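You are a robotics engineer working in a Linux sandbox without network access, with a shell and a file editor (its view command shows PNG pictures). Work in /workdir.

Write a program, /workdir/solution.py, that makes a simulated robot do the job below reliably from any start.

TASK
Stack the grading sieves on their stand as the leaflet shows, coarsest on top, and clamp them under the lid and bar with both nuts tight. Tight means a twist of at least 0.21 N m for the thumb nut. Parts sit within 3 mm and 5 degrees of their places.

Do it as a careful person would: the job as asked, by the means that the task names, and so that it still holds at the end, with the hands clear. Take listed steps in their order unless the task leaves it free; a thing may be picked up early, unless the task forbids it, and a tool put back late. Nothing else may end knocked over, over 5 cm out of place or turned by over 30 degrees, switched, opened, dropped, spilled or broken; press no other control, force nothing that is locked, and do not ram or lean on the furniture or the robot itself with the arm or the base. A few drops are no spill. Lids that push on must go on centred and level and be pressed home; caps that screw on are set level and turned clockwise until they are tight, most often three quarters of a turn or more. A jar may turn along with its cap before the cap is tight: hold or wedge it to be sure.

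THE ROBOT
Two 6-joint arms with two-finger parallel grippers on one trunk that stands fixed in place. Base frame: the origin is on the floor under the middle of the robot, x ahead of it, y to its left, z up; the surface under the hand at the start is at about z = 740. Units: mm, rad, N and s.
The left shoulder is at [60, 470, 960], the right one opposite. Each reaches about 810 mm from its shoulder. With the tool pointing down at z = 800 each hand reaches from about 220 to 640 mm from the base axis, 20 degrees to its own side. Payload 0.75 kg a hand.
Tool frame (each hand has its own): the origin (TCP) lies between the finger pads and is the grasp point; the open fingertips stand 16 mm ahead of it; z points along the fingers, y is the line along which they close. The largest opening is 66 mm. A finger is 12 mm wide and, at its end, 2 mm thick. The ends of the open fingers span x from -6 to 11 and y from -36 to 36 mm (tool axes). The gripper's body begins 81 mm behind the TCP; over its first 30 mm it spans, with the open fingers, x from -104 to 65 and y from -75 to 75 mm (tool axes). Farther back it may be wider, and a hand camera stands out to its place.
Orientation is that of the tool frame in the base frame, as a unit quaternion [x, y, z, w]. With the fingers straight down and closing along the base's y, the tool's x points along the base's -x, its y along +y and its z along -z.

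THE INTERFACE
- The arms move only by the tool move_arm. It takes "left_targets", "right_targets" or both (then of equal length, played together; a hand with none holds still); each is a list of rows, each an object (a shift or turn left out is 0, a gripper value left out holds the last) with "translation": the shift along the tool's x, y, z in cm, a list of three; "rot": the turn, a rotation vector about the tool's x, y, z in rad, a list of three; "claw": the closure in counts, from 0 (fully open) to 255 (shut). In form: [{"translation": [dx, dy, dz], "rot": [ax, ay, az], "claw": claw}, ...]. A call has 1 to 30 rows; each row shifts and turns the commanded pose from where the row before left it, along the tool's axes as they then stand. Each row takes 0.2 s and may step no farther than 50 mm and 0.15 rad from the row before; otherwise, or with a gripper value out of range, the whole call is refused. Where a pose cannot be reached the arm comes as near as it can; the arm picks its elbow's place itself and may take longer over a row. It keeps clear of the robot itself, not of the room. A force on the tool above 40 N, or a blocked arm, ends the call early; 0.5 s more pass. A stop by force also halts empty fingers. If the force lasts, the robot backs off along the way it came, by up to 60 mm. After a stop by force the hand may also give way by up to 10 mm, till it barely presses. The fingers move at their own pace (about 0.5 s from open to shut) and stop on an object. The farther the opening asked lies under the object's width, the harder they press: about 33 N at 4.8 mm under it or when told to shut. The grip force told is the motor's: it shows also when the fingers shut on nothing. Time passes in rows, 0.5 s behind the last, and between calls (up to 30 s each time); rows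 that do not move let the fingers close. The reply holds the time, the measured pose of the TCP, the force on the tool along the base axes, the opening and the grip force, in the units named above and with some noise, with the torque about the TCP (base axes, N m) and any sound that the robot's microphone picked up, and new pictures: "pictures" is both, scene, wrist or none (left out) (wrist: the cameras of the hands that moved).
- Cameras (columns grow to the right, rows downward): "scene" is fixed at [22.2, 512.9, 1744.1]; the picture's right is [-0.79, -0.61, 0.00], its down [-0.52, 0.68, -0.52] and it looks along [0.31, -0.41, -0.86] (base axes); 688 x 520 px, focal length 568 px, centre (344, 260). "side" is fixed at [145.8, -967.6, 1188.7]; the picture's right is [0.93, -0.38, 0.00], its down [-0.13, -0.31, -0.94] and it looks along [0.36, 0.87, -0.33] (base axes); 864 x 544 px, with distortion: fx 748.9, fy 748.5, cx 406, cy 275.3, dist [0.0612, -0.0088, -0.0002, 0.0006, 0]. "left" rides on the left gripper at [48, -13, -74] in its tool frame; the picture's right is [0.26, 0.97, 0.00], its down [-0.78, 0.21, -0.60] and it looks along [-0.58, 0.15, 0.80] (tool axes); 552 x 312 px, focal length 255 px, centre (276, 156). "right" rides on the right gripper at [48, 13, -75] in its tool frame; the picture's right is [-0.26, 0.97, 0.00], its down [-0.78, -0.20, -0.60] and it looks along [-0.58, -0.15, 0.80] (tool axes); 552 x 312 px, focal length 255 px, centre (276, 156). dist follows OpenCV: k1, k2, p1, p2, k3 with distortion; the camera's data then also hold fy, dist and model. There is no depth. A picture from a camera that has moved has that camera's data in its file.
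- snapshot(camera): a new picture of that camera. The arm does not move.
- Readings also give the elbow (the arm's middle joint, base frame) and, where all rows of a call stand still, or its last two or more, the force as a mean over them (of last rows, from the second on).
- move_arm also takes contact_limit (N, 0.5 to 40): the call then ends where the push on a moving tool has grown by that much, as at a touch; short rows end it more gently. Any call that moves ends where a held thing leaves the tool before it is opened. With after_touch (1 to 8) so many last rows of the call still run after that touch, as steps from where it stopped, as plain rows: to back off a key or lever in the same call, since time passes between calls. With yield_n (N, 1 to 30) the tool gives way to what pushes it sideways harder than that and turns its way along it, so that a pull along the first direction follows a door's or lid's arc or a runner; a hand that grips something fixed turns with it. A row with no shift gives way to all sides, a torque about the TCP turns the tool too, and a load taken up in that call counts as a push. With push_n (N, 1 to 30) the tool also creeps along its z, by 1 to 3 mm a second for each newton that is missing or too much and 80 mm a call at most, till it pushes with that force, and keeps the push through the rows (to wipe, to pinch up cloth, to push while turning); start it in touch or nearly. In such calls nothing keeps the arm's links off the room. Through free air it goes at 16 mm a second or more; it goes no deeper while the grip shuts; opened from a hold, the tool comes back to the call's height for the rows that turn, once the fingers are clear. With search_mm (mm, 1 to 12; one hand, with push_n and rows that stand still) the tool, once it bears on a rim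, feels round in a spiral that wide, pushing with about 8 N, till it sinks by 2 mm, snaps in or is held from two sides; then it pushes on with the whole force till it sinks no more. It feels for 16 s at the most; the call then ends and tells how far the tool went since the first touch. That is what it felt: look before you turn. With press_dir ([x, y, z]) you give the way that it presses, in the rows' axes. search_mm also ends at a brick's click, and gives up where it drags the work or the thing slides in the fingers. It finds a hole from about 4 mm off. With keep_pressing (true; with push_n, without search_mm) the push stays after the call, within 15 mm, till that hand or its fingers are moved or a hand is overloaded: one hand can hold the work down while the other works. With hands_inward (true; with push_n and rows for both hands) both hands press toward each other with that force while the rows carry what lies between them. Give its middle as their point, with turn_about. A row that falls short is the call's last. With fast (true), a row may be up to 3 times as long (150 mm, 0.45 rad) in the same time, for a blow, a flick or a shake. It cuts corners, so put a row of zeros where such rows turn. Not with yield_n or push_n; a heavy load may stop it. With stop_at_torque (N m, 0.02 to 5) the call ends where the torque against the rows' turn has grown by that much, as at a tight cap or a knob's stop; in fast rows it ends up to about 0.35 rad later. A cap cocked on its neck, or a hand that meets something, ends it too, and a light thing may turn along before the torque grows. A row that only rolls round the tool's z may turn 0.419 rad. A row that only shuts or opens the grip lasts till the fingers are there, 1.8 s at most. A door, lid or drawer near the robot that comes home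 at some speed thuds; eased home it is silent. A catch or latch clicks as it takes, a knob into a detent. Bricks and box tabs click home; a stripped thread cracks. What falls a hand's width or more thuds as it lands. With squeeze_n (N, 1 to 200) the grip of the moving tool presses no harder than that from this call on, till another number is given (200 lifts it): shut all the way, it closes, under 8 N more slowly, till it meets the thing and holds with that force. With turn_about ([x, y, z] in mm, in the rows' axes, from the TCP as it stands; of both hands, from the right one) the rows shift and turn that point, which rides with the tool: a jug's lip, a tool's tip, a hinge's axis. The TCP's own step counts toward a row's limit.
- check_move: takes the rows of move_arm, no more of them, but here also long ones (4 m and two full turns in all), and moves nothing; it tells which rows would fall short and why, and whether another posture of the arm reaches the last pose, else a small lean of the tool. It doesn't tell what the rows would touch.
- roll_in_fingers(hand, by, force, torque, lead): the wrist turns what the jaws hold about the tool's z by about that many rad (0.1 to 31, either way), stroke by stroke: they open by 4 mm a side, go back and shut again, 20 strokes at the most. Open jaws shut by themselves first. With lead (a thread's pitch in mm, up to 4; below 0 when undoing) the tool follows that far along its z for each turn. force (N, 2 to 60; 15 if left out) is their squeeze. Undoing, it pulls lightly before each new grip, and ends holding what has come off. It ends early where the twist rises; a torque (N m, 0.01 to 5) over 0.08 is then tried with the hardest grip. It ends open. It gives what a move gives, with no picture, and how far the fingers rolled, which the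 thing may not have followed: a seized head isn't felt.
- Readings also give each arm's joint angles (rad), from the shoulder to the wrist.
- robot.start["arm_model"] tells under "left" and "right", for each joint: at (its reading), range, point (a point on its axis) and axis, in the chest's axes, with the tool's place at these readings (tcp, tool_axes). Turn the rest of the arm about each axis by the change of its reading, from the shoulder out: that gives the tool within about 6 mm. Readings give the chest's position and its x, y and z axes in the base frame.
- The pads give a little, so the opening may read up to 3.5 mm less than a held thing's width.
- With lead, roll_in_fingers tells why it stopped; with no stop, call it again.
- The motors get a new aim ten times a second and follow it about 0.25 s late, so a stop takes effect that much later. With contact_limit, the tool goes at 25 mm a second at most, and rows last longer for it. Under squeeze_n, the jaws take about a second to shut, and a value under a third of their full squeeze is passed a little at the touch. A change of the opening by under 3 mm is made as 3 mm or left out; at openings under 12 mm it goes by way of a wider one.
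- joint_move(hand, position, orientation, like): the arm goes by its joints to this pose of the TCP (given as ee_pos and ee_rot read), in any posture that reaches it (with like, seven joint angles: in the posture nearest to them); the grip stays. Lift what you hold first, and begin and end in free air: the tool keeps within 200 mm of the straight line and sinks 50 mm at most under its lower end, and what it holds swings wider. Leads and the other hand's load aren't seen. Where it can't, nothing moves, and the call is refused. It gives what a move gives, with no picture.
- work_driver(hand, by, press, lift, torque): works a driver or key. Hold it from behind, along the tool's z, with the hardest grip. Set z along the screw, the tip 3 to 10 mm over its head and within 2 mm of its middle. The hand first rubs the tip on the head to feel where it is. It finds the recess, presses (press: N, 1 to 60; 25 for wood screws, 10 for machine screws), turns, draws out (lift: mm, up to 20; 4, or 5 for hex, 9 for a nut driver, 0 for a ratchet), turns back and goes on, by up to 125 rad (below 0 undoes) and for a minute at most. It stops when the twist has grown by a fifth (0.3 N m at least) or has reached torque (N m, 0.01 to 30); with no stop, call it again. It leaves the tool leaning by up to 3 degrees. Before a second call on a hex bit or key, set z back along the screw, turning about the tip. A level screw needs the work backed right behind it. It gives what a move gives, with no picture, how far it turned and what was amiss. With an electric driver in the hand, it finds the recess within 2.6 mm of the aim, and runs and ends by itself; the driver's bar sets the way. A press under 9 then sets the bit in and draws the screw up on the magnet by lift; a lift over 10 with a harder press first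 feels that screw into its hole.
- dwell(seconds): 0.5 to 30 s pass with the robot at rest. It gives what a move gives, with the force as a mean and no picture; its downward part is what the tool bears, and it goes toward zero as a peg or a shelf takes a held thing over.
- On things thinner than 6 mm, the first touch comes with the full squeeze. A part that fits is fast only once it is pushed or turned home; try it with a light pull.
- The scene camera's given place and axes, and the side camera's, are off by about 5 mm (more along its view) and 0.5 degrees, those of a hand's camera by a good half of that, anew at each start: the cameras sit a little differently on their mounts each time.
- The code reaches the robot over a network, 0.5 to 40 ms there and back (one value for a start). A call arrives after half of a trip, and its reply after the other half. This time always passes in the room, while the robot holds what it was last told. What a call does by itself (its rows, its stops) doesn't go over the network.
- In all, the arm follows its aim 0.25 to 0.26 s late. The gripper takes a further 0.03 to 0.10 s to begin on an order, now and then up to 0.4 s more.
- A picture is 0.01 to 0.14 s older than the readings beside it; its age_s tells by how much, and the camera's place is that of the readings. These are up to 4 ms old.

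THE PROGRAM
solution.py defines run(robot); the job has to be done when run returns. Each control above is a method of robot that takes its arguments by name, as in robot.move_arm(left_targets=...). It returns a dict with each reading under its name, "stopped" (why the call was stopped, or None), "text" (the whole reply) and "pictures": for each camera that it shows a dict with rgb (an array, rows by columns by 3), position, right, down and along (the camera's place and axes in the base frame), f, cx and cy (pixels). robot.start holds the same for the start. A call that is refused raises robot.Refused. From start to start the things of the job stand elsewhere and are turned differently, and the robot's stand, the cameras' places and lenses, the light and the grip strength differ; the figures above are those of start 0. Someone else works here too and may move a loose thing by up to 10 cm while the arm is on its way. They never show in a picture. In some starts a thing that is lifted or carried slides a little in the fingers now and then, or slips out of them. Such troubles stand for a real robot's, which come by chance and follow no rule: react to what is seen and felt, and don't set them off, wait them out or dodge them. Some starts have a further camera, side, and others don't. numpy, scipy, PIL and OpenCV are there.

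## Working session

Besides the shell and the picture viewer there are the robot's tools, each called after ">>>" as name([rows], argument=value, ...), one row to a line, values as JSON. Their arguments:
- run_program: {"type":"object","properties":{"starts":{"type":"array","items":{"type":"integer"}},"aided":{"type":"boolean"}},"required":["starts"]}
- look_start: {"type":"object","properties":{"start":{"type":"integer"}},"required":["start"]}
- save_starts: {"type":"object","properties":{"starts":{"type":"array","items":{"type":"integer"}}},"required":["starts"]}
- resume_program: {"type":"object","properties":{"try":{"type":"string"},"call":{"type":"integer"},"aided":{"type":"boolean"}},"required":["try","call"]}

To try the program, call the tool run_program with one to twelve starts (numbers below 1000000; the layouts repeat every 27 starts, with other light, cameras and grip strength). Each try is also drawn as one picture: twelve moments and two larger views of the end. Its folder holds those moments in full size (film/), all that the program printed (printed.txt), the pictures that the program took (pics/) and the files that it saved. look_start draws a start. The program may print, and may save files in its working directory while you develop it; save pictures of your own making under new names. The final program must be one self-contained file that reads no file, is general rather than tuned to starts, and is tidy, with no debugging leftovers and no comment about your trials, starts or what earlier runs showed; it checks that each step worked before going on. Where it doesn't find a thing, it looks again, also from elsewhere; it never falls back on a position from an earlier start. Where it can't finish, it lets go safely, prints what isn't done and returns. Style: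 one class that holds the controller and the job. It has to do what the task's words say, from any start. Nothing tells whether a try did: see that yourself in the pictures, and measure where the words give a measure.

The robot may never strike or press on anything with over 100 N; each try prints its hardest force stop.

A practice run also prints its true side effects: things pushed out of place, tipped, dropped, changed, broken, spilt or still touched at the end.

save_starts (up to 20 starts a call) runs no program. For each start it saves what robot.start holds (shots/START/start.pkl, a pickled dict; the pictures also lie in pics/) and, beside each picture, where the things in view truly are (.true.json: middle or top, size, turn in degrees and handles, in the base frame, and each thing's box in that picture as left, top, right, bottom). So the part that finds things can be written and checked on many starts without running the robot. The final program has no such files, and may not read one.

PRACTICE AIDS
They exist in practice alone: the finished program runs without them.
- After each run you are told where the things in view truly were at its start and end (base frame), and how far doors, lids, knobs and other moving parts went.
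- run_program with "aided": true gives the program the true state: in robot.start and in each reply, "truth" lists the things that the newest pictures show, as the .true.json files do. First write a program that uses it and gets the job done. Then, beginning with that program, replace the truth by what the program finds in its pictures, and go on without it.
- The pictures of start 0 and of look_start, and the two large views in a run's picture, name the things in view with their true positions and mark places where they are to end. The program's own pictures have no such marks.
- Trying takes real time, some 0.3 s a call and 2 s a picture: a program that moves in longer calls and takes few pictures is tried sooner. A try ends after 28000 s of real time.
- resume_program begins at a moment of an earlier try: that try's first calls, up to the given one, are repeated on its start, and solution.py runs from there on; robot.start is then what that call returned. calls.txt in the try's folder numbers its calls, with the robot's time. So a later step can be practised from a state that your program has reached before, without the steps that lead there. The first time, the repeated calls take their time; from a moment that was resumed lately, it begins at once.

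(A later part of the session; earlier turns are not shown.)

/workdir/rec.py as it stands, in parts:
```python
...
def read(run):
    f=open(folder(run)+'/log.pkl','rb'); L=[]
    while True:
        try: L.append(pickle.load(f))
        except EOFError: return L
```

```bash
cd /workdir && cat src/e_plan.py src/g_stand.py
```

```text
    # ----- the room -----

    def map_room(self, views):
        """Work out the table top, the boards on it, and the height of what stands there besides the parts."""
        (table, board), seen = self.plan_view(views, (TABLE + BOARD) / 2, [['table'], ['board']])
        cells = np.dstack([GRID_X, GRID_Y])
        bare = table + board > 0.5
        tops = patches(table > 0.6, 60000)
        if not tops:
            raise RuntimeError('the table is not in view')
        inside = -prism_gap(cells, bounds(np.any(tops, 0)))[..., 0]
        boards = [bounds(patch) for patch in patches((board > 0.5) & (inside > 0), 15000)]
        on_board = -prism_gap(cells, boards).min(-1, initial=999)
        known = prism_gap(cells, [footprint(part) for part in self.things()]).min(-1) < 25
        strange = ndimage.binary_opening((seen > 0) & ~bare & ~known & (inside > 10), iterations=6)
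        # The leaflet rises from its front edge; so may anything else that hides the table.
        depth = np.zeros(GRID_X.shape)
        for row in range(1, len(depth)):
            depth[row] = (depth[row - 1] + CELL) * strange[row]
        front = GRID_X[inside > 0].min()
        self.room = SimpleNamespace(
            inside=inside, on_board=on_board, taken=strange | (seen == 0),
            bare=np.minimum(np.minimum(inside, -on_board), ndimage.distance_transform_edt(~strange) * CELL),
            height=ndimage.maximum_filter(np.where(strange, TABLE + np.minimum(1.7 * depth + 10, 270), 0), 11),
            walls=np.where(GRID_X > front + 150, inside, inside[int((front + 150 - GRID_X[0, 0]) / CELL)]))
        bar = self.layers[-1]
        if bar.place is not None:
            self.room.taken |= prism_gap(cells, footprint(bar))[..., 0] < 10

    def surface(self, place, radius=0.0):
        if self.room is None:
            return (TABLE + BOARD) / 2
        return BOARD if at_cells(self.room.on_board, place) > -radius else TABLE

    def things(self):
        """All that rests at a known place."""
        return [part for part in [self.stand] + self.parts
                if part.place is not None and not (self.held and self.held.part is part)]

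    def posts(self, stand=None):
        stand = stand or self.stand
        return [stand.place + side * POST * stand.axes[:, 0] for side in (1, -1)]

    def on_stand(self, place):
        return self.stand.place is not None and prism_gap(place, footprint(self.stand))[0] < 0

    def obstacles(self, but=()):
        prisms = [footprint(part) for part in self.things() if not any(part is other for other in but)]
        if self.stand.place is not None:
            prisms += [prism(post, TABLE + top, radius) for post in self.posts() for top, radius in ((COLLAR, 7), (STUD, 4))]
        return prisms

    def gaps(self, arm, joints, prisms, width, carried=None):
        """For each row of joint angles, the gap between the arm, with what it carries, and each obstacle."""
        balls = hand_balls(arm, width)
        if carried:
            load = part_balls(carried.part)
            balls = np.vstack([balls, np.column_stack([carried.place + load[:, :3] @ carried.axes.T, load[:, 3]])])
        tcp, tool, pivots, _ = links(arm, np.atleast_2d(joints))
        points = tcp[:, None] + balls[:, :3] @ tool.transpose(0, 2, 1)
        forearm = pivots[3][:, None] + np.linspace(0.2, 1, 5)[:, None] * (pivots[2] - pivots[3])[:, None]
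        points, radii = np.hstack([points, forearm]), np.r_[balls[:, 3], [35] * 5]
        beside, above = prism_gap(points, prisms), points[..., 2:] - np.reshape(prisms, (-1, 7))[:, 2]
        gaps = np.hypot(np.maximum(beside, 0), np.maximum(above, 0)) + np.minimum(np.maximum(beside, above), 0)
        ground = points[..., 2] - BOARD
        ground[:, :4] += 25
        gaps = [gaps, ground]
        if self.room:
            gaps += [points[..., 2] - at_cells(self.room.height, points), at_cells(self.room.walls, points) - 10]
        return (np.dstack(gaps) - radii[:, None]).min(1)

    # ----- planning -----

    @staticmethod
    def lifted(arm, joints, height, back=0):
        """The same tool axes at least this high, drawn in toward the shoulder by back or as much as it takes."""
        place, axes = forward(arm, joints)
        inward = unit((arm.shoulder - place) * [1, 1, 0])
        place = place + max(height - place[2], 0) * UP
        options = (inverse(arm, place + (back + more) * inward, axes) for more in range(0, 161, 20))
        return next((option for option in options if option is not None and option[2] > 0.5), joints)

    def travel(self, arm, goal):
        """Go to these joint angles by the shortest of a few ways that keeps well clear of everything."""
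        if goal is None:
            raise RuntimeError(f'the {arm.name} arm cannot reach that far')
        self.resume(arm)
        unseen = prism((0, 0), TABLE + STUD if self.stand.place is None else BOARD + RIM, 2000)
        start, prisms = self.joints(arm), self.obstacles() + [unseen]
        carried = self.held if self.held and self.held.arm is arm else None
        ways = [[goal]]
        for height in (850, 910, 1030, 1070):
            for back in (0, 90, 180):
                first, last = ([self.lifted(arm, end, height, b) for b in (0, back)] for end in (start, goal))
                ways += [first + last[::-1] + [goal], [first[1], last[1], goal]]
        rated = []
        for way in ways:
            joints = np.vstack([np.linspace(a, b, int(abs(b - a).max() / 0.05) + 2) for a, b in zip([start] + way, way)])
            gaps = self.gaps(arm, joints, prisms, self.opening(arm), carried)
            run = np.c_[np.r_[0, np.linalg.norm(np.diff(forward(arm, joints)[0], axis=0), axis=1).cumsum()]]
            wanted = np.minimum(np.minimum(gaps[0] + 0.2 * run, gaps[-1] + 0.2 * (run[-1] - run)), 32)
            blocked = (gaps < np.minimum(gaps[0], gaps[-1]).clip(None, 0) - 3).any()
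            rated.append((blocked, run[-1, 0] + 60 * (wanted - gaps).max(), way))
        blocked, _, way = min(rated, key=lambda rating: rating[:2])
        if blocked:
            raise RuntimeError(f'the {arm.name} arm has no clear way')
        if not self.move(arm, way, 28.0 if carried else 42.0):
            raise RuntimeError(f'the {arm.name} arm met something on its way')

    def go(self, arm, place, axes):
        self.travel(arm, inverse(arm, place, axes))

    def strain(self, arm, place, axes, prisms, width, least_pitch=0.2):
        """How awkward a tool pose is for the arm; infinite where it cannot be taken safely."""
        joints = inverse(arm, place, axes)
        if joints is None or joints[2] < 0.55 or joints[4] < least_pitch or (abs(joints - MIDWAY) > SWING - 0.07).any():
            return np.inf
        gap = self.gaps(arm, joints, prisms, width).min()
        stretch, straight = max(0.0, 0.9 - joints[2]), max(0.0, 0.45 - abs(joints[4]))
        twist = max(0.0, abs(joints[5]) - 2.0) + max(0.0, abs(joints[3]) - 0.8)
        return np.inf if gap < 3 else 15 * stretch ** 2 + 6 * straight + 2 * twist + max(0.0, 20 - gap) / 8

    @staticmethod
    def pad(arm, part):
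        """The point of a part that lies between the pads: a sieve's wall, the bar beside the lid's knob."""
        return np.array({'lid': (0, 0, KNOB_TOP - 5.5), 'bar': (-16, 0, 9.5), 'nut': (0, 0, 11.5)}.get(
            part.kind, (0, arm.sign * 47.6, RIM - 7)))

    def grip_pose(self, arm, part, place, axes, lean):
        """The tool's pose when it holds a part that has this pose."""
        tool = axes @ pointing(0, lean)
        return place + axes @ self.pad(arm, part) - 8 * tool[:, 2], tool

    def way_out(self, arm, place):
        """The level way clear of the stand for a hand at this place: between the posts, if it is below their tips."""
        inward, across = unit((arm.shoulder - place) * [1, 1, 0]), self.stand.axes[:, 1]
        if place[2] > TABLE + STUD + 25:
            return inward
        return across * np.sign(across @ (place - self.stand.place + 10 * inward))

    def best_grip(self, arm, part, place, axes, lean):
        """The least strain of holding a part at this pose and on the way there, with the part's axes for it."""
        stacked = self.on_stand(place)
        prisms = self.obstacles(but=[part] + [other for other in self.parts if other.seated and stacked])
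        spacing = 180 if part.kind == 'bar' or part.kind == 'lid' and stacked else 15
        rated = []
        for spun in axes @ turn(2, np.arange(0, 360, spacing) * DEG):
            tcp, tool = self.grip_pose(arm, part, place, spun, lean)
            over = tcp + (DEPTH[part.kind] + 30 if stacked else 50) * UP
            before = over + 85 * self.way_out(arm, over) if stacked else tcp - 80 * tool[:, 2]
            strain = 0
            for point, weight in ((tcp, 1), (over, 0.7), (before, 0.3)):
                if np.isfinite(strain):
                    strain += weight * self.strain(arm, point, tool, prisms, OPENING[part.kind])
            rated.append((strain, spun))
        return min(rated, key=lambda rating: rating[0])

    def plan(self, part, place, axes, arms, steepest=np.inf):
        """The easiest way for one arm to take a part and set it at this pose without a new grip, or None."""
        plans = []
        for arm in arms:
            for lean in LEANS[abs(LEANS) < steepest]:
                taking, _ = self.best_grip(arm, part, part.place, part.axes, lean)
                if np.isfinite(taking):
                    setting, spun = self.best_grip(arm, part, place, axes, lean)
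                    plans.append(SimpleNamespace(arm=arm, lean=lean, axes=spun, strain=taking + 1.5 * setting + lean_cost(lean)))
        return min((plan for plan in plans if np.isfinite(plan.strain)), key=lambda plan: plan.strain, default=None)

    # ----- drawing the stand within reach -----

    def overreach(self, place, yaw):
        """How far the worse post lies beyond where an upright hand can turn its nut."""
        posts = [place + side * POST * turn(2, yaw)[..., 0] for side in (1, -1)]
        return np.max([np.min([apart(post.T, arm.shoulder).T for arm in self.arms], 0) for post in posts], 0) - NUT_REACH

    def awkwardness(self, place, yaw):
        """The cost of leaving the stand at this pose: its posts barely in reach, or its middle out of an arm's."""
        reaches = np.array([apart(place.T, arm.shoulder).T for arm in self.arms])
        beyond = (self.overreach(place, yaw) + 35).clip(0)
        return 0.25 * beyond ** 2 / (1 + beyond / 60) + (3 * (reaches - 590)).clip(0, 250).sum(0) + 3 * (reaches.min(0) - 580).clip(0)

    def room_for_stand(self, place, yaw):
        """The least gap between the stand's base at this pose and the boards, the table's edge and the leaflet."""
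        edge = place[..., None, :] + rectangle(BASE)[::3, 0] @ np.swapaxes(turn(2, yaw), -1, -2)
        return at_cells(self.room.bare, edge).min(-1)

    def pinch_pose(self, arm, post, skew, back=0.0):
        """The tool's pose for pinching a post low enough not to tip the stand."""
        bearing = heading(post - arm.shoulder) + skew
        return post * [1, 1, 0] + (TABLE + 76) * UP + (4 - back) * level(bearing), pointing(bearing, 63 * DEG)

    def pulls_after(self, last, least):
        """Every straight pull on either post that can follow another and keeps the base on the bare table."""
        for side in (1, -1):
            out = side * level(last.yaws[-1])
            ways = turn(2, np.arange(-105, 106, 15) * DEG) @ out
            paths = last.places[-1] + POST * out + np.arange(0, 241, 12)[:, None, None] * ways
            places, yaws = towed(last.places[-1] - PIVOT * out, paths, side)
            free = np.logical_and.accumulate(self.room_for_stand(places, yaws) > least)
            done, awkward = self.overreach(places, yaws) < -3, self.awkwardness(places, yaws)
            for step, way in np.argwhere(free):
                if step > 1:
                    effort = last.effort + 80 + 6 * step
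                    yield SimpleNamespace(
                        side=side, path=paths[:step + 1, way], places=places[:step + 1, way], yaws=yaws[:step + 1, way],
                        before=last, effort=effort, done=done[step, way], cost=effort + awkward[step, way])

    def choose_pinch(self, pull):
        """Settle which arm makes a pull and from which side it comes; False if none can."""
        rated = []
        for arm in self.arms:
            for skew in np.array([0, 25, -25]) * DEG:
                strain = abs(skew)
                for step, back in ((0, 55), (0, 0), (len(pull.path) // 2, 0), (-1, 0), (-1, 55)):
                    other = prism(2 * pull.places[step] - pull.path[step], TABLE + STUD, 20)
                    if np.isfinite(strain):
                        strain += self.strain(arm, *self.pinch_pose(arm, pull.path[step], skew, back), [other], 52, -1.5)
                rated.append((strain, arm, skew))
        strain, pull.arm, pull.skew = min(rated, key=lambda rating: rating[0])
        return strain < 12

    def plan_pulls(self):
        """The fewest and shortest pulls that bring both posts well within reach."""
        place, yaw = self.stand.place * [1, 1, 0], heading(self.stand.axes[:, 0])
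        least = min(self.room_for_stand(place, yaw) - 4, 8)
        beam = [SimpleNamespace(places=[place], yaws=[yaw], effort=0, before=None, cost=self.awkwardness(place, yaw))]
        best = beam[0] if self.overreach(place, yaw) < 0 else None
        for _ in range(4):
            pulls = sorted((pull for last in beam for pull in self.pulls_after(last, least)), key=lambda pull: pull.cost)
            beam, tried = [], set()
            for pull in pulls:
                if len(beam) == 25:
                    break
                cell = (*pull.places[-1] // 20, pull.yaws[-1] // 0.25, pull.side, pull.done)
                if cell not in tried and (best is None or pull.effort < best.cost) and self.choose_pinch(pull):
                    if pull.done and (best is None or pull.cost < best.cost):
                        best = pull
                    beam.append(pull)
                tried.add(cell)
        if best is None:
            raise RuntimeError('there is no room to draw the stand nearer')
        pulls = []
        while best.before:
            pulls, best = [best] + pulls, best.before
        return pulls

    def see_stand(self, arm):
        """Measure the stand's pose with this hand's camera."""
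        self.take_turn(arm)
        self.set_fingers(arm, 66)
        view = self.look_at(arm, self.stand.place)
        fit = self.sight(view, self.stand, self.stand, (10, 10, 2, 0.005, 0.005, 0.12), 0.45) or self.hunt([view], self.stand, 40, 0.35)
        if fit:
            self.stand.place, self.stand.axes = fit.place, fit.axes
        else:
            self.find(self.stand)

    def pull(self, pull):
        """Pinch a post and lead it along its path."""
        arm, post = pull.arm, self.posts()[pull.side < 0]
        self.set_fingers(arm, 52)
        self.go(arm, *self.pinch_pose(arm, post, pull.skew, 55))
        self.settle(arm, *self.pinch_pose(arm, post, pull.skew, 45), 4.0, 4.0)
        self.slide(arm, *self.pinch_pose(arm, post, pull.skew))
        self.settle(arm, *self.pinch_pose(arm, post, pull.skew), 3.0, 3.0)
        if self.set_fingers(arm, 0) > 3:
            self.move(arm, [inverse(arm, *self.pinch_pose(arm, post, pull.skew)) for post in pull.path[2:]], 10.0)
            self.drive(arm, [self.reading(arm) - SAG * self.load(arm, arm.aim)])
            tcp, tool = self.pose(arm)
            post = (tcp - 4 * level(heading(tool[:, 2]))) * [1, 1, 0]
            places, yaws = towed(pull.places[-1] - pull.side * PIVOT * level(pull.yaws[-1]), [post], pull.side)
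            self.stand.place, self.stand.axes = places[0] + TABLE * UP, turn(2, yaws[0])
        self.set_fingers(arm, 52)
        self.slide(arm, *self.pinch_pose(arm, self.pose(arm)[0], pull.skew, 55))

    def stud_for(self, nut, place, yaw):
        """The side of the stud that a nut goes on, with the stand at this pose."""
        other = self.nuts[nut is self.nuts[0]]
        if other.seated:
            return -other.side
        pairs = [(part, k) for part, k in ((nut, 1), (other, -1)) if part.place is not None]
        return min((1, -1), key=lambda side: sum(
            apart(part.place, self.nearest_arm(place + k * side * POST * level(yaw)).shoulder) ** 2 for part, k in pairs))

    def seating_arm(self, part, place, yaw):
        """The arm that will most likely seat a part, with the stand at this pose."""
        if part.kind == 'nut':
            return self.nearest_arm(place + self.stud_for(part, place, yaw) * POST * level(yaw))
        arm = self.nearest_arm(part.place)
        return arm if apart(place, arm.shoulder) < 635 else self.nearest_arm(place)

    def make_way(self, pulls):
        """Move one part out of the stand's way, or hand one across that the stand would cut off; False if there is none."""
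        swept = [prism(place, 0, 14, BASE, yaw) for pull in pulls for place, yaw in zip(pull.places, pull.yaws)]
        loose = sorted((part for part in self.parts if part.place is not None), key=lambda part: part.place[0])
        arms = [self.seating_arm(part, pulls[-1].places[-1], pulls[-1].yaws[-1]) for part in loose]
        for part, arm in zip(loose, arms):
            if prism_gap(part.place + hull(part) @ part.axes.T, swept).min() < 0:
                self.shift(part, arm, swept)
                return True
        for part, arm in zip(loose, arms):
            across = arm is not self.nearest_arm(part.place) and apart(part.place, arm.shoulder) > 580
            if across and part.kind in ('lid', 'bar', 'nut') and part.relays < 2:
                part.relays += 1
                self.shift(part, arm, swept)
                return True
        return False

    def draw_stand(self):
        """Clear the way, and draw the stand to where both nuts can be turned."""
        for _ in range(8):
            pulls = self.plan_pulls()
            if not pulls:
                return
            for _ in range(14):
                if not self.make_way(pulls):
                    break
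            else:
                raise RuntimeError('the way for the stand does not come clear')
            before = self.stand.place
            self.see_stand(pulls[0].arm)
            if apart(before, self.stand.place) < 10:
                self.pull(pulls[0])
                self.see_stand(pulls[0].arm)
        if self.overreach(self.stand.place, heading(self.stand.axes[:, 0])) > 0:
            raise RuntimeError('the stand does not come within reach')
```

```bash
cd /workdir && cat rec.py ed.py build.py tr.sh solution.py; ls runs | tail -30; df -h /workdir | tail -1
```

```text
"""development recorder: runs a copy of the job, pickles every call, traces methods, saves checkpoints"""
import pickle, shutil, importlib.util, time, traceback, glob, numpy as np, zlib, os
np.set_printoptions(suppress=True,precision=1,linewidth=220)
class Recorder:
    def __init__(s,robot,n=0):
        s.robot=robot; s.start=robot.start; s.Refused=robot.Refused; s.f=open('log.pkl','wb'); s.n=n; s.truth=[]; s.note=lambda *a:None; s.dump(('start',{},robot.start))
    def dump(s,x):
        pickle.dump(x,s.f); s.f.flush()
        if isinstance(x[2],dict) and x[2].get('truth'): s.truth=x[2]['truth']
    def __getattr__(s,name):
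        def call(**kw):
            s.n+=1
            try: r=getattr(s.robot,name)(**kw)
            except s.Refused as e: s.dump((name,kw,str(e))); s.note('REFUSED',e); raise
            s.dump((name,kw,r))
            if r.get('stopped'): s.note('STOPPED',r['stopped'])
            snd=[l for l in r.get('text','').split('\n') if 'sound' in l.lower() or 'heard' in l.lower()]
            if snd: s.note('SOUND',*snd)
            return r
        return call
def module(path):
    spec=importlib.util.spec_from_file_location('job',path); m=importlib.util.module_from_spec(spec); spec.loader.exec_module(m); return m
HALF=dict(sieve=14.5,pan=14.5,lid=12.5,bar=5,nut=8,stand=114.5,studs=114.5)
def versus(T,part,pose):
    c=pose.place+HALF[part.kind]*pose.axes[:,2]; T=[t for t in T if t['name'].split()[-1]==part.kind.replace('studs','stand')]
    if not T: return ''
    t=min(T,key=lambda t:np.linalg.norm(t['centre']-c)); return ' err%s T%s/%s'%(c-t['centre'],t.get('tilt'),t.get('yaw'))
def short(x):
    if isinstance(x,np.ndarray): return str(x) if x.shape==(3,) else ''
    if isinstance(x,(float,np.floating)): return '%.2f'%x
    if isinstance(x,(bool,np.bool_,int,str)): return str(x)
    if hasattr(x,'lean'): return 'plan(%s lean %.0f strain %.1f)'%(x.arm.name,np.degrees(x.lean),x.strain)
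    return getattr(x,'name','')
TRACE='hunt find_stack centre_camera survey find take let_go set_down shift see_stand pull draw_stand nest slip_on feel sway mount tighten stroke recover travel settle check_hold sight set_fingers locate see_support bring grasp set_aside misfit roll'.split()
CHECK='survey shift pull draw_stand mount tighten bring'.split()
T0=time.time()
def instrument(m,job,R):
    out=open('trace.txt','w'); depth=[0]; quiet=[0]
    def note(*a): print('%4d %6.1f'%(R.n,job.now['t']),' '*depth[0],*a,file=out,flush=True)
    R.note=note; m.note=note
    def wrap(name,f):
        def g(self,*a,**k):
            args=' '.join(filter(None,map(short,a)))
            if name not in('sight','settle','set_fingers','travel','locate','check_hold','misfit','roll','stroke',"feel",'hunt') and not quiet[0]: note(name,args)
            depth[0]+=1; quiet[0]+=name in('survey','locate','hunt'); n0=R.n
            try: r=f(self,*a,**k)
            except Exception as e:
                if not getattr(e,'seen',0): note('!!',name,repr(e)); e.seen=1
                raise
            finally: depth[0]-=1; quiet[0]-=name in('survey','locate','hunt')
            if not quiet[0]:
                if name in('sight','hunt'):
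                    if name=='hunt': a=(r.view if r else a[0][0],a[1],a[1])
                    note(name,a[1].name,'NONE' if r is None else '%s d%s t%.1f y%.1f m%.2f s%.2f'%(r.place,r.place-a[2].place,np.degrees(m.tilt(r.axes)),np.degrees(m.heading(r.axes[:,0])),r.match,r.share)+versus(R.truth,a[1],r))
                    pickle.dump((R.n,a[1].name,a[1].kind,a[0].eye,a[0].axes,zlib.compress(a[0].free.tobytes()),(a[2].place,a[2].axes),r and (r.place,r.axes)),open('sights.pkl','ab'))
                elif name=='settle':
                    tcp,tool=self.pose(a[0]); pt=a[5] if len(a)>5 else np.zeros(3); note('settle',r,R.n-n0,'miss',a[1]+a[2]@pt-tcp-tool@pt,np.degrees(m.to_vector(a[2]@tool.T)),'F',np.array(self.now[a[0].name+'_ft_force']))
                elif name=='travel': note('travel',a[0].name,self.pose(a[0])[0],'miss',m.forward(*a[:2])[0]-self.pose(a[0])[0])
                elif name=='check_hold': note('held',self.held.place,np.degrees(m.to_vector(self.held.axes@np.diag([-1,1,-1.]))),'w',self.opening(self.held.arm))
                elif name=="feel": note("feel",a[1],self.held_pose().place-self.seat(self.held.part),'F',np.array(self.now[a[0].name+'_ft_force']))
                elif name=='centre_camera': note('camera',a[0].error[6:9])
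                elif name=='misfit': note('misfit',a[0].name,'%.1f'%r[0],r[1])
                elif name=='roll' and a[1]>0: note('roll',r,'q%.2f'%self.reading(a[0])[5],'M',self.now[a[0].name+'_moment'],'w',self.opening(a[0]))
                elif name in('set_fingers','locate','stroke'): note(name,args,'->',short(r))
            if name in CHECK:
                pickle.dump({k:v for k,v in vars(self).items() if k not in('robot','now')},open('state_%d.pkl'%R.n,'wb')); note('checkpoint',name,'real %.0f'%(time.time()-T0))
            return r
        return g
    for name in TRACE:
        if hasattr(m.SieveStacker,name): setattr(m.SieveStacker,name,wrap(name,getattr(m.SieveStacker,name)))
def run(robot,do=None,resume=None):
    shutil.copy('/workdir/job.py','job.py'); t=time.time(); c=time.process_time(); m=module('job.py'); R=Recorder(robot,resume[1] if resume else 0)
    if resume:
        job=m.SieveStacker.__new__(m.SieveStacker); job.__dict__.update(pickle.load(open(folder(resume[0])+'/state_%d.pkl'%resume[1],'rb'))); job.robot,job.now=R,R.start
    else: job=m.SieveStacker(R)
    instrument(m,job,R)
    try: do(job,m) if do else job.work()
    except Exception: print(traceback.format_exc()[-700:])
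    print('real %.0f s cpu %.0f s'%(time.time()-t,time.process_time()-c))
def folder(run): return f'/workdir/runs/{run}' if os.path.isdir(f'/workdir/runs/{run}') else sorted(glob.glob(f'/workdir/runs/{run}*'))[-1]
def read(run):
    f=open(folder(run)+'/log.pkl','rb'); L=[]
    while True:
        try: L.append(pickle.load(f))
        except EOFError: return L
def sub(p,*pairs):
    p='/workdir/src/'+p; s=open(p).read()
    for a,b in zip(pairs[::2],pairs[1::2]):
        assert s.count(a)==1,(a,s.count(a)); s=s.replace(a,b)
    open(p,'w').write(s)
def between(p,a,b,new):
    p='/workdir/src/'+p; s=open(p).read(); assert s.count(a)==1,(a,s.count(a)); i=s.index(a); j=s.index(b,i+1) if b else len(s)
    open(p,'w').write(s[:i]+new+s[j:])
import glob
open('/workdir/job.py','w').write(''.join(open(f).read() for f in sorted(glob.glob('/workdir/src/*.py'))))
#!/bin/bash
# tr.sh run [from [to [exclude-regex]]]
d=/workdir/runs/$1; [ -d $d ] || d=$(ls -d /workdir/runs/$1* | tail -1); f=$d/trace.txt
awk -v a=${2:-0} -v b=${3:-99999} '$1>=a && $1<=b {$2=""; print}' $f | grep -v -E "${4:-checkpoint|set_fingers|travel}" | sed 's/\[ /[/g; s/ \]/]/g' | cut -c1-150
import sys; sys.path.insert(0,'/workdir')
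import rec
def run(robot): rec.run(robot)
014_start35
014_start36
014_start37
014_start39
015_start0
016_start0
017_start0
018_start0
019_start0
020_start0
021_start1
021_start10
021_start11
021_start2
021_start3
021_start4
021_start5
021_start6
021_start7
021_start8
022_start13
022_start14
022_start15
022_start16
022_start17
022_start18
022_start19
022_start20
022_start21
022_start22
/dev/vda        252G  9.1G   73G  12% /
```

```bash
cd /workdir && ./tr.sh 022_start21 366 420 'checkpoint|travel'; cat t28.py; python t28.py 022_start21 378 390 lid
```

```text
366  settle True 0 miss [-0.9 -0.4 -0.8] [-0.1 -0.2 0.2] F [-9. -2.5 5.6]
367  set_fingers right 0 -> 26.70
369  sight lid [555.3 -370.5 788.] d[0.7 -1.7 -0.5] t0.4 y0.4 m0.84 s0.40 err[-6.6 -3.5 -2.5] T1/-87.0
369  held [7.1 -1.8 27.5] [0.1 19.9 -0.2] w 26.7
369  bring lid
372  sight lid [315.4 6.9 939.4] d[-0. -0.1 -0.1] t0.3 y86.1 m0.82 s0.39 err[-0.6 0.9 -4.1] T0/-1.0
372  sight lid [315.4 6.8 939.4] d[-0. -0.1 -0.1] t0.3 y86.1 m0.82 s0.39 err[-0.7 0.9 -4.1] T0/-1.0
372  held [7.2 -1.7 27.5] [0.1 20. -0.2] w 26.7
374  nest lid [0. 0. 0.]
375  sight lid [401.2 1.2 919.2] d[-0. 0. -0.] t0.5 y86.0 m0.80 s0.38 err[-0.8 0.3 -4.3] T1/-1.0
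375  sight lid [401.2 1.2 919.1] d[-0. 0. -0.] t0.5 y86.0 m0.80 s0.38 err[-0.8 0.3 -4.4] T1/-1.0
375  held [7.2 -1.7 27.5] [0.1 20. -0.2] w 26.7
379  settle True 4 miss [-0.8 -0.1 -1.1] [-0.1 -0. 0.] F [-0.1 -1.2 -6.4]
381  sight lid [401.1 4.6 910.1] d[-0.2 -0.2 0.] t0.4 y86.1 m0.80 s0.38 err[-1.8 0.5 -4.4] T0/-1.0
381  sight lid [401.1 4.3 909.7] d[-0.2 -0.5 -0.4] t2.7 y86.1 m0.83 s0.40 err[-1.7 0.8 -4.8] T0/-1.0
381  held [7.4 -1.6 27.4] [-0.1 20.3 -0.2] w 26.7
381  misfit lid 0.1 [0.1 -0.1 0.]
381  sway right [-2.8 -1.2 -0.]
382  sway right [-2. -0.5 -0.]
383  sway right [-1.6 0.6 -0.]
384  sway right [-1.9 0.8 -0.]
385  let_go
386  set_fingers right 52.00 -> 51.50
388  sight lid [401.7 3. 909.7] d[2.6 1.3 -0.2] t0.1 y86.5 m0.99 s0.70 err[-1.3 -0. -4.8] T0/0.0
388  sight lid [401.7 3. 909.7] d[2.6 1.3 -0.2] t0.2 y86.5 m0.99 s0.70 err[-1.3 -0. -4.8] T0/0.0
388  misfit lid -0.6 [0. -0. 0.]
389  mount bar
389  see_support bar plan(right lean 20 strain 1.2)
390  set_fingers right 66 -> 65.70
392  sight lid [400.7 3.5 910.4] d[-1. 0.5 0.1] t0.2 y86.5 m0.96 s0.96 err[-2.2 0.5 -4.1] T0/0.0
392  sight studs [397.8 2.4 735.2] d[0.4 -1.5 -1.2] t0.1 y86.4 m0.68 s0.68 err[-1.2 0.6 -4.3] T0/-93.0
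394  sight lid [400.6 3.4 910.1] d[-0.1 -0.1 -0.3] t0.2 y86.5 m1.00 s0.77 err[-2.4 0.4 -4.4] T0/0.0
394  take bar plan(right lean 20 strain 1.2)
395  set_fingers right 50.00 -> 50.60
397  sight bar [318.7 -312.2 752.1] d[1.3 1.5 -2.9] t0.0 y93.4 m1.00 s0.71 err[-4.3 1.8 -2.9] T0/-86.0
397  sight bar [318.6 -312.4 752.] d[1.1 1.3 -3.4] t1.2 y93.4 m1.00 s0.71 err[-4.3 1.6 -3.] T0/-86.0
399  sight bar [318.6 -311.8 751.9] d[-0.1 0.3 -3.1] t0.0 y93.4 m1.00 s0.74 err[-4.4 2.2 -3.1] T0/-86.0
399  sight bar [318.5 -312.3 751.9] d[-0.2 -0.2 -0.2] t1.0 y93.4 m1.00 s0.73 err[-4.4 1.7 -3.1] T0/-86.0
399  grasp bar plan(right lean 20 strain 1.2) 45
400  settle True 1 miss [-0.9 -0.7 -0.4] [0.1 0.3 -0.2] F [2.7 0.1 4.5]
404  settle True 3 miss [0.1 0.3 0.8] [-0.6 0.1 0.1] F [1.1 0.1 -1.9]
405  set_fingers right 0 -> 25.40
407  sight bar [320.6 -314.3 794.3] d[1.8 -0.7 0.1] t0.7 y93.7 m0.95 s0.38 err[-3.3 0.7 -2.7] T0/-86.0
407  held [-11.5 -1.7 21.6] [-0.6 20.3 -0.4] w 25.4
407  bring bar
409  sight bar [347. -68.8 986.7] d[-0.1 -0. 0.1] t0.4 y86.2 m0.60 s0.24 err[-0.9 1.2 -4.3] T1/-94.0
409  sight bar [346.1 -68.7 988.8] d[-1. 0.1 2.1] t2.1 y85.4 m0.56 s0.24 err[-1.8 1.4 -2.2] T1/-94.0
409  held [-11.5 -1.6 21.5] [-0.5 20.3 -0.3] w 25.4
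411  slip_on bar
412  sight bar [397.6 2.3 966.9] d[0.1 -0. 0.1] t0.5 y86.7 m0.50 s0.20 err[-1.4 1.3 -5.1] T1/-93.0
412  sight bar [397.5 2.5 967.1] d[0. 0.2 0.3] t0.8 y86.6 m0.50 s0.20 err[-1.4 1.6 -4.9] T1/-93.0
412  held [-11.5 -1.7 21.3] [-0.6 20.5 -0.4] w 25.4
415  settle True 3 miss [0.1 0. 1.2] [0.5 -0.5 0.1] F [3.7 5.1 -3.9]
416  feel 4 [0.4 -0.2 -2.1] F [9.6 6.5 7.2]
417  sight bar [398.5 1.8 935.7] d[0.2 -0.1 0.2] t0.9 y86.5 m0.50 s0.20 err[-0.5 0.7 -5.3] T1/-94.0
417  sight bar [398.3 1.5 936.1] d[-0. -0.3 0.6] t0.6 y85.9 m0.51 s0.21 err[-0.7 0.6 -4.9] T1/-94.0
417  held [-11.5 -1.9 21.1] [-0.4 20.5 -0.2] w 25.4
417  misfit bar -0.2 [-0.6 -0.5 0.]
417  let_go
418  set_fingers right 50.00 -> 50.30
420  sight bar [396.1 2. 935.3] d[-2.4 0.2 -0.4] t0.0 y85.4 m0.67 s0.42 err[-1.9 1. -5.7] T0/-93.0
420  sight bar [395.9 4.9 938.2] d[-2.6 3.2 2.5] t3.0 y84.9 m0.65 s0.42 err[-2.1 4.2 -2.8] T0/-93.0
420  misfit bar -1.8 [0. 0. 0.]
"truth of lid, bar, stand per call"
import rec,sys,numpy as np
run,a,b=sys.argv[1],int(sys.argv[2]),int(sys.argv[3]); names=sys.argv[4].split(','); L=rec.read(run); f=int(open(rec.folder(run)+'/trace.txt').readline().split()[0])
for n in range(a,b):
    nm,k,r=L[n-f]
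    if not isinstance(r,dict): continue
    arm='left' if 'left_targets' in k or k.get('hand')=='left' else 'right'; rows=k.get(arm+'_targets',[{}])
    what='claw%d'%rows[0]['claw'] if 'claw' in rows[0] else 'feel' if 'search_mm' in k else 'TURN' if 'stop_at_torque' in k else 'look' if 'pictures' in k else nm[:4]
    T=['%s%s/%s/%s'%(x[:3],np.int32(t['centre']),t.get('yaw'),t.get('tilt')) for x in names for t in r.get('truth',[]) if x in t['name'] and (t['centre'][2]>850)]
    print(n,what,arm[0],np.int32(r[arm+'_ee_pos']),'F',np.int32(r[arm+'_ft_force']),*T)
378 move r [399   7 948] F [ 3  3 -3] lid[401   2 936]/-1.0/0
379 move r [398   8 951] F [ 0 -1 -6] lid[401   3 939]/-1.0/0
380 move r [400   9 939] F [ 5  5 10] lid[403   4 927]/-1.0/0
381 look r [400   9 939] F [ 4  4 10] lid[403   4 927]/-1.0/0
382 move r [399   8 939] F [1 0 6] lid[402   3 927]/-1.0/0
383 move r [398   7 939] F [2 0 6] lid[401   2 927]/-1.0/0
384 move r [398   7 939] F [2 1 7] lid[401   2 927]/-1.0/0
385 move r [397   7 939] F [-1 -2  5] lid[400   2 927]/-1.0/0
386 claw54 r [392   9 938] F [ 0 -1  7] lid[403   3 927]/0.0/0
387 move r [393   2 970] F [ 0  1 -5] lid[403   3 927]/0.0/0
388 look r [394   2 972] F [ 0  0 -5] lid[403   3 927]/0.0/0
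389 move r [324   6 970] F [ 8 14  1] lid[403   3 927]/0.0/0
```

```bash
cd /workdir && cat t26.py t27.py t34.py; python t27.py 022_start13 022_start15 022_start19 022_start20 022_start21 2>&1 | tail -70
```

```text
import rec,numpy as np,sys,job
L=rec.read(sys.argv[1]); a=sys.argv[2]
for n in range(int(sys.argv[3]),int(sys.argv[4])):
    nm,k,r=L[n]; T=[(t['centre'],t['tilt']) for t in r.get('truth',[]) if 'nut' in t['name'] and t['centre'][2]>900]; S=[(t['centre'][:2],t['yaw'],t['tilt']) for t in r.get('truth',[]) if 'stand' in t['name']]
    rows=k.get(a+'_targets',[{}]); what='claw%d'%rows[0]['claw'] if 'claw' in rows[0] else 'TURN' if 'stop_at_torque' in k else 'look' if 'pictures' in k else 'back' if len(rows)>8 else 'move'
    if what not in('look',): print(n,what,r[a+'_ee_pos'],np.round(np.array(r[a+'_joint angles'])[[1,3,4,5]],3).tolist(),r[a+'_ft_force'],*T,*S)
"offsets of the stack from the stand's axis (truth) after each mount"
import rec,sys,numpy as np,glob
for run in sys.argv[1:]:
    L=rec.read(run); tr=open(rec.folder(run)+'/trace.txt').read().split('\n'); f=int(tr[0].split()[0])
    ends=[int(l.split()[0]) for l in tr if 'checkpoint mount' in l or 'checkpoint tighten' in l]+[f+len(L)-1]
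    print(run)
    for n in ends:
        for i in range(n-f,0,-1):
            T=L[i][2].get('truth') if isinstance(L[i][2],dict) else None
            if T and any('stand' in t['name'] for t in T): break
        s=[t for t in T if 'stand' in t['name']][0]; c=np.array(s['centre'])
        S=sorted([t for t in T if np.hypot(*(np.array(t['centre'])-c)[:2])<20 and t is not s],key=lambda t:t['centre'][2])
        print(' ',n,s['centre'][:2],s['yaw'],*['%d:%d,%d'%(t['centre'][2],*(np.array(t['centre'])-c)[:2]) for t in S])
"feel calls"
import rec,sys,numpy as np
for run in sys.argv[1:]:
    L=rec.read(run)
    for n,(nm,k,r) in enumerate(L):
        if 'search_mm' in k:
            arm='left' if 'left_targets' in k else 'right'; p=lambda i:np.array(L[i][2][arm+'_ee_pos'])
            j=[i for i in range(n+1,n+5) if 'claw' in L[i][1].get(arm+'_targets',[{}])[0]]
            S=lambda i:np.array([t for t in L[i][2]['truth'] if 'stand' in t['name']][0]['centre'][:2])
            try: ds=S(n)-S(n-1)
            except: ds=''
            print(run[9:],n,k['search_mm'],'dt%.1f'%(r['t']-L[n-1][2]['t']),p(n)-p(n-1),'F',np.int32(r[arm+'_ft_force']),'open',p(j[0])-p(n) if j else '','stand',ds,(r['stopped'] or '')[27:40])
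            if n==427: print(r['text'][:900])
  274 [398.0, 31.0] -110.0 774:0,1 796:0,1 818:1,2 840:1,1 862:1,2
  304 [398.0, 31.0] -110.0 774:0,1 796:0,1 818:1,1 840:1,1 862:1,1 884:2,1
  335 [398.0, 31.0] -110.0 774:0,0 796:1,1 818:1,1 840:1,1 862:2,1 884:2,2 906:2,2
  373 [398.0, 31.0] -110.0 774:0,0 796:0,1 818:0,1 840:-1,1 862:-1,0 884:-2,0 906:-2,0 927:-3,0
  424 [398.0, 31.0] -110.0 774:0,0 796:0,1 818:0,1 840:-1,1 862:-1,1 884:-2,0 906:-2,0 927:-3,0 946:1,1
  454 [398.0, 31.0] -110.0 774:0,0 796:0,1 818:0,1 840:-1,1 862:-1,1 884:-2,0 906:-2,0 927:-3,0 946:0,1
  526 [403.0, 23.0] -115.0 774:0,0 796:1,1 818:0,1 840:0,1 862:-1,1 884:-1,0 906:-1,0 927:-2,0 946:0,1
  556 [403.0, 23.0] -115.0 774:0,0 796:1,1 818:0,1 840:0,1 862:-1,1 884:-1,0 906:-1,0 927:-2,0 946:1,1
  622 [403.0, 24.0] -115.0 774:0,0 796:0,0 818:0,1 840:-1,1 862:-1,0 884:-1,0 906:-2,0 927:-2,0 946:0,1
  624 [403.0, 24.0] -115.0 774:0,0 796:0,0 818:0,1 840:-1,1 862:-1,0 884:-1,0 906:-2,0 927:-2,0 946:0,1
022_start15
  230 [379.0, 101.0] -2.0 774:0,0
  260 [379.0, 101.0] -2.0 774:0,1 796:0,1
  311 [379.0, 101.0] -2.0 774:0,0 796:0,1 818:0,1
  338 [379.0, 101.0] -2.0 774:0,1 796:0,1 818:0,2 840:0,2
  370 [379.0, 101.0] -2.0 774:0,1 796:0,1 818:0,2 840:0,2 862:0,2
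  402 [379.0, 101.0] -2.0 774:0,1 796:0,1 818:0,2 840:0,2 862:0,2 884:0,2
  439 [379.0, 101.0] -2.0 774:0,0 796:0,1 818:0,1 840:0,2 862:0,1 884:0,1 906:0,0
  497 [379.0, 101.0] -2.0 774:0,0 796:0,1 818:0,1 840:0,1 862:0,1 884:0,0 906:0,0 927:0,0
  531 [379.0, 101.0] -2.0 774:0,0 796:0,1 818:0,1 840:0,1 862:0,1 884:0,0 906:0,0 927:0,0 946:-1,0
  561 [382.0, 106.0] 0.0 774:1,0 796:1,0 818:0,1 840:0,1 862:0,0 884:0,0 906:0,-1 927:0,-1 946:0,0
  645 [384.0, 111.0] 3.0 774:1,0 796:1,0 818:1,1 840:0,1 862:0,0 884:0,0 906:0,-1 927:0,-1 946:0,-1
  680 [384.0, 111.0] 3.0 774:1,0 796:1,0 818:0,0 840:0,0 862:0,-1 884:0,-1 906:0,-2 927:0,-2 946:0,-1
  750 [384.0, 111.0] 3.0 774:1,0 796:1,0 818:0,0 840:0,0 862:0,-1 884:0,-1 906:0,-2 927:0,-2 946:0,-1
  752 [384.0, 111.0] 3.0 774:1,0 796:1,0 818:0,0 840:0,0 862:0,-1 884:0,-1 906:0,-2 927:0,-2 946:0,-1
022_start19
  160 [409.0, -6.0] -83.0 774:1,0
  189 [409.0, -6.0] -83.0 774:0,0 796:0,-1
  219 [409.0, -6.0] -83.0 774:1,0 796:1,0 818:2,0
  256 [409.0, -6.0] -83.0 774:1,0 796:1,0 818:1,0 840:1,0
  288 [409.0, -6.0] -83.0 774:1,0 796:1,0 818:1,-1 840:2,0 862:2,0
  320 [409.0, -6.0] -83.0 774:1,0 796:1,-1 818:1,-1 840:2,-1 862:2,-1 884:3,-1
  349 [409.0, -6.0] -83.0 774:1,0 796:1,-1 818:1,-1 840:2,-1 862:2,-1 884:2,0 906:1,0
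  385 [409.0, -6.0] -83.0 774:1,0 796:1,-1 818:1,-1 840:0,-1 862:0,-1 884:0,0 906:-1,0 927:-1,0
  413 [409.0, -6.0] -83.0 774:1,0 796:1,-1 818:1,-1 840:0,-1 862:0,-1 884:0,0 906:-1,0 927:-1,0 946:1,1
  446 [410.0, -7.0] -83.0 774:1,0 796:1,0 818:1,-1 840:1,-1 862:0,-1 884:0,0 906:-1,0 927:-1,1 946:1,1
  519 [411.0, -7.0] -83.0 774:0,0 796:0,-1 818:0,-1 840:0,-1 862:-1,-1 884:-1,-1 906:-1,0 927:-2,0 946:0,0
  568 [411.0, -7.0] -83.0 774:0,0 796:1,0 818:1,-1 840:0,-1 862:0,-1 884:-1,0 906:-1,0 927:-1,0 946:0,1
  637 [417.0, 0.0] -78.0 774:0,0 796:1,0 818:1,-1 840:0,-1 862:0,-1 884:-1,0 906:-1,0 927:-2,0 946:0,1
  639 [417.0, 0.0] -78.0 774:0,0 796:1,0 818:1,-1 840:0,-1 862:0,-1 884:-1,0 906:-1,0 927:-2,0 946:0,1
022_start20
  148 [410.0, -8.0] -87.0 774:0,0
  177 [410.0, -8.0] -87.0 774:0,0 796:1,1
  206 [410.0, -8.0] -87.0 774:0,0 796:1,0 818:1,0
  245 [410.0, -8.0] -87.0 774:0,0 796:1,0 818:1,1 840:2,1
  282 [410.0, -8.0] -87.0 774:0,0 796:1,0 818:1,0 840:2,0 862:2,0
  317 [410.0, -8.0] -87.0 774:0,0 796:1,0 818:1,0 840:2,0 862:2,0 884:2,1
  345 [410.0, -8.0] -87.0 774:0,0 796:1,0 818:1,0 840:2,0 862:2,1 884:2,1 906:1,1
  382 [410.0, -8.0] -87.0 774:0,0 796:0,0 818:0,0 840:-1,0 862:0,0 884:-1,0 906:-1,-1 927:-1,-1
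  410 [410.0, -8.0] -87.0 774:0,0 796:0,0 818:0,0 840:-1,0 862:0,0 884:-1,0 906:-1,-1 927:-1,-1 946:1,-1
  437 [410.0, -8.0] -87.0 774:0,0 796:0,0 818:0,0 840:-1,0 862:0,0 884:-1,0 906:-1,-1 927:-1,-1 946:1,-1
  520 [410.0, -10.0] -87.0 774:0,1 796:0,1 818:0,1 840:-1,0 862:-1,0 884:-1,0 906:-1,-1 927:-1,-1 946:0,-1
  548 [410.0, -10.0] -87.0 774:0,1 796:0,1 818:0,1 840:-1,1 862:-1,0 884:-1,0 906:-1,0 927:-1,-1 946:0,-1
  640 [412.0, -8.0] -87.0 774:0,1 796:0,1 818:0,1 840:0,0 862:0,0 884:0,0 906:0,-1 927:0,-1 946:1,-1
  642 [412.0, -8.0] -87.0 774:0,1 796:0,1 818:0,1 840:0,0 862:0,0 884:0,0 906:0,-1 927:0,-1 946:1,-1
022_start21
  144 [399.0, 2.0] -93.0 774:1,0
  174 [399.0, 2.0] -93.0 774:1,0 796:1,0
  203 [399.0, 2.0] -93.0 774:1,0 796:1,0 818:1,0
  253 [399.0, 2.0] -93.0 774:0,0 796:0,0 818:0,1 840:1,1
  283 [399.0, 2.0] -93.0 774:0,0 796:0,1 818:1,1 840:1,2 862:1,2
  319 [399.0, 2.0] -93.0 774:1,0 796:1,0 818:1,1 840:1,1 862:2,1 884:2,1
  350 [399.0, 2.0] -93.0 774:1,-1 796:1,0 818:1,1 840:1,1 862:2,1 884:2,2 906:2,2
  389 [399.0, 2.0] -93.0 774:1,-1 796:1,0 818:1,0 840:2,1 862:2,1 884:3,1 906:3,1 927:4,1
  421 [399.0, 2.0] -93.0 774:1,-1 796:1,0 818:1,0 840:2,1 862:2,1 884:2,1 906:3,1 927:3,1 946:-1,-1
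  449 [404.0, -1.0] -94.0 774:0,-1 796:0,0 818:1,0 840:1,1 862:2,1 884:2,1 906:3,1 927:2,1 946:-1,-1
  527 [404.0, -1.0] -94.0 774:0,-1 796:0,0 818:1,0 840:1,0 862:2,1 884:2,1 906:3,0 927:2,1 946:-1,-1
  558 [408.0, 2.0] -91.0 774:1,-1 796:1,0 818:1,0 840:1,1 862:2,1 884:2,1 906:3,1 927:3,1 946:0,-1
  625 [410.0, 3.0] -90.0 774:0,0 796:0,0 818:0,0 840:1,1 862:1,1 884:2,1 906:2,1 927:2,1 946:-1,-1
  627 [410.0, 3.0] -90.0 774:0,0 796:0,0 818:0,0 840:1,1 862:1,1 884:2,1 906:2,1 927:2,1 946:-1,-1
```

```bash
cd /workdir && python t34.py 022_start13 022_start14 022_start15 022_start16 022_start17 022_start19 022_start20 022_start21 022_start22 2>&1 | cut -c1-170 | head -60; grep -h "feel" runs/022_*/trace.txt | head -40
```

```text
13 397 4 dt20.6 [  1.3  -0.1 -32.8] F [ 2  5 13] open [ 5.2 -6.1 -8.4] stand [0. 0.] 
13 420 4 dt20.3 [  1.6   1.9 -32.1] F [-11 -12   1] open [ 0.  -0.2 -0.1] stand [0. 0.] 
13 450 2.5 dt18.5 [ -1.8   1.  -15.8] F [-1 -7  1] open [-10.1   5.9  -3.1] stand [0. 0.] 
13 552 2.5 dt18.3 [ -1.3   0.7 -12.9] F [-4  3  3] open [-0.8  1.5 -5.1] stand [0. 0.] 
14 521 4 dt19.4 [  0.5   0.6 -34.2] F [1 3 6] open [ 0.1 -0.1  0. ] stand [0. 0.] 
14 547 2.5 dt19.0 [  4.5   5.4 -16. ] F [17 -8 12] open [-5.2 -1.2 -3.6] stand [3. 7.] 
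15 527 4 dt8.6 [ -2.6  -0.3 -34.7] F [ 4 -6  5] open [ 0.2 -0.1 -0.6] stand [0. 0.] ): it sank an
15 557 2.5 dt11.7 [  2.9   7.6 -11.6] F [-5  3 11] open [-0.9 -0.6 -8. ] stand [3. 5.] 
15 676 2.5 dt8.4 [  1.    2.  -15.6] F [ 3 -7  7] open [ 0.4 -0.5 -0.2] stand [0. 0.] ): it sank an
16 498 4 dt14.3 [ -2.8   1.7 -34.3] F [-5  3 -3] open [ 1.2 -0.6  0. ] stand [0. 0.] ): it sank an
16 524 2.5 dt3.5 [ -2.    0.8 -16.2] F [-9  4 -3] open [ 0.9 -0.5  0.2] stand [0. 0.] ): it sank an
17 411 4 dt8.9 [  0.8   5.1 -34. ] F [5 7 6] open [-0.1  0.9  0.1] stand [0. 0.] d): it sank a
17 440 2.5 dt18.1 [ -1.5   3.3 -13. ] F [ 8 -8 12] open [-2.9  1.  -3.7] stand [4. 3.] 
19 409 4 dt7.2 [  0.6   2.9 -32.7] F [9 8 6] open [-0.1  0.1  0.1] stand [0. 0.] d): it sank a
19 442 2.5 dt18.5 [  2.1   0.8 -16.6] F [-10 -13   5] open [-0.6 -0.4  0.1] stand [ 1. -1.] 
19 564 2.5 dt7.6 [ -2.    0.5 -14.3] F [-4  5 -5] open [-0.3 -0.1  0. ] stand [0. 0.] ): it sank an
20 406 4 dt19.3 [ -0.2  -0.3 -34.1] F [-5  0  0] open [ 12.3 -14.1  -4.2] stand [0. 0.] 
20 433 2.5 dt5.2 [ -0.3   2.1 -13.9] F [1 1 2] open [0. 0. 0.] stand [0. 0.] d): it sank a
20 544 2.5 dt6.2 [ -0.8   0.8 -14.2] F [-4  5 -3] open [-0.7  0.6 -0.1] stand [0. 0.] ): it sank an
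21 416 4 dt20.9 [ -0.2  -0.3 -32.6] F [9 6 7] open [-11.9   3.5  -3.8] stand [0. 0.] 
21 445 2.5 dt18.7 [  4.3  -2.6 -15.8] F [-3 -9 -1] open [-11.    6.6  -3.2] stand [ 5. -3.] 
21 554 2.5 dt18.1 [  2.2   4.4 -15.1] F [ 2 -1  7] open [ 0.2 -0.3 -1.3] stand [4. 3.] 
22 427 4 dt19.9 [  0.5  -0.1 -37.2] F [ 3  5 14] open [ -0.1  -3.1 -10.9] stand [0. 0.] 
t: 767.5
left_ee_pos: [299.7, 412.3, 1036.3]
left_ee_rot: [0.1, 0.995, 0.02, 0.01]
left_ft_force: [0.0, -0.2, 0.3]
left_mean force: [0.37, -0.07, -0.06]
left_moment: [0.03, 0.0, 0.0]
left_width: 30.1
left_grip_force: 0.2
left_joint angles: [0.271, -0.375, 0.0, 2.03, -0.042, 1.477, 0.073]
left_elbow: [7.0, 485.2, 1260.8]
right_ee_pos: [398.1, 4.2, 948.6]
right_ee_rot: [-0.615, 0.768, 0.101, 0.15]
right_ft_force: [3.6, 5.5, 14.7]
right_mean force: [1.94, 1.43, 6.64]
right_moment: [-0.29, 0.19, 0.06]
right_width: 25.3
right_grip_force: 33.0
right_joint angles: [0.909, 0.599, 0.0, 1.101, 0.14, 1.105, -0.483]
right_elbow: [194.1, -298.0, 1173.9]
right joints allow a turn about the tool's z of: [3.491, -2.443]
the right tool went since the first touch: [-0.2, -1.1, -0.9]
chest position: [-0.2, -0.3, 959.8]
chest axes: [[1.0, 0.0, 0.0002], [0.0, 1.0, 0.0001], [-0.0002, -0.0001, 1.0]]
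22 456 2.5 dt18.2 [  0.   -0.9 -14.7] F [-6 -6  4] open [-0.9 -1.1 -6.7] stand [ 2. -1.] 
22 572 2.5 dt6.4 [ -0.3   2.2 -14.3] F [ 7 -8  6] open [ 0.  0. -1.] stand [0. 0.] ): it sank an
 397  723.8    feel 4 [ 0.4  0.6 -0.2] F [ 2.4  5.4 13.5]
 420  764.1    feel 4 [ 2.7  1.7 -3.1] F [-11.9 -12.8   1.7]
 450  823.5    feel 2.5 [-1.5  0.6 -0.5] F [-1.8 -7.7  1.5]
 552 1020.0    feel 2.5 [-1.1 -0.1  2.6] F [-4.5  3.7  3.4]
 521  908.2    feel 4 [-0.5  0.1 -2.1] F [1.1 3.2 6. ]
 547  964.1    feel 2.5 [ 5.1  4.5 -0.1] F [17.  -8.8 12.5]
 527  894.8    feel 4 [-1.7  0.8 -1. ] F [ 4.8 -6.2  5.8]
 557  947.2    feel 2.5 [2.7 6.9 0.6] F [-5.1  3.2 11.3]
 676 1146.2    feel 2.5 [0.3 1.1 0.5] F [ 3.2 -7.   7.3]
 498  821.5    feel 4 [-4.1  2.9 -2.3] F [-5.7  3.8 -3.5]
 524  863.0    feel 2.5 [-3.4  0.3 -3. ] F [-9.7  4.4 -3.7]
 411  716.1    feel 4 [ 0.1  3.7 -2.3] F [5.1 7.4 6.5]
 440  779.3    feel 2.5 [-1.   4.1  1.2] F [ 8.5 -8.7 12.6]
 654 1044.9    feel 4 [ 2.1 -0.2 -2. ] F [-0.6 -0.2  0.7]
 695 1126.6    feel 4 [ 1.2 -1.4 -2.7] F [-16.6   8.6  10.2]
 737 1194.7    feel 2.5 [-0.6  1.4  0.6] F [-4.2  2.6 -2.2]
 841 1380.1    feel 2.5 [-1.2 -0.4  0.8] F [-0.7  0.2  2.3]
 409  714.1    feel 4 [ 0.8  3.1 -2.7] F [9.2 8.2 6.6]
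 442  777.2    feel 2.5 [ 0.9 -0.2 -0.9] F [-10.8 -13.5   5.3]
 564  993.0    feel 2.5 [-2.6 -0.2  1.3] F [-4.9  5.  -5.2]
 406  740.6    feel 4 [-1.4  0.2 -2.5] F [-5.7 -0.5  0.6]
 433  785.9    feel 2.5 [-0.3  1.8  1.5] F [1.1 1.6 2.2]
 544  974.9    feel 2.5 [-0.9  1.  -1.2] F [-4.1  5.2 -3.8]
 416  730.3    feel 4 [ 0.4 -0.2 -2.1] F [9.6 6.5 7.2]
 445  788.5    feel 2.5 [ 5.3 -2.  -1. ] F [-3.9 -9.4 -1.2]
 554  985.4    feel 2.5 [1.7 3.8 0.7] F [ 2.2 -1.   7.1]
 427  767.5    feel 4 [ 1.1  0.5 -1.4] F [ 3.6  5.5 14.7]
 456  825.7    feel 2.5 [ 0.9 -1.1  0.1] F [-6.1 -6.8  4. ]
 572 1028.3    feel 2.5 [-0.3  2.7  1.6] F [ 7.8 -8.4  6.8]
```

```bash
cd /workdir && python - <<'E'
import rec,numpy as np,glob,collections
keys=collections.Counter()
for run in sorted(glob.glob('runs/022_*')):
    L=rec.read(run.split('/')[1]); first=True
    for n,(nm,k,r) in enumerate(L):
        if isinstance(r,dict) and 'reach' in r.get('text',''):
            ls=[l for l in r['text'].split('\n') if 'reach' in l]
            if first: print(run,n,nm,ls,r['stopped'],[x for x in r if x not in L[5][2]]); first=False
            keys[run]+=1
print(keys)
E
```

```text
runs/022_start18 172 move_arm ["left hand out of reach, approached as far as the arm can: row 7 (row 7: the arm can't take that pose from this posture; short by 27.0 mm and 0.017 rad)"] None ['left hand out of reach, approached as far as the arm can']
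Counter({'runs/022_start18': 5})
```

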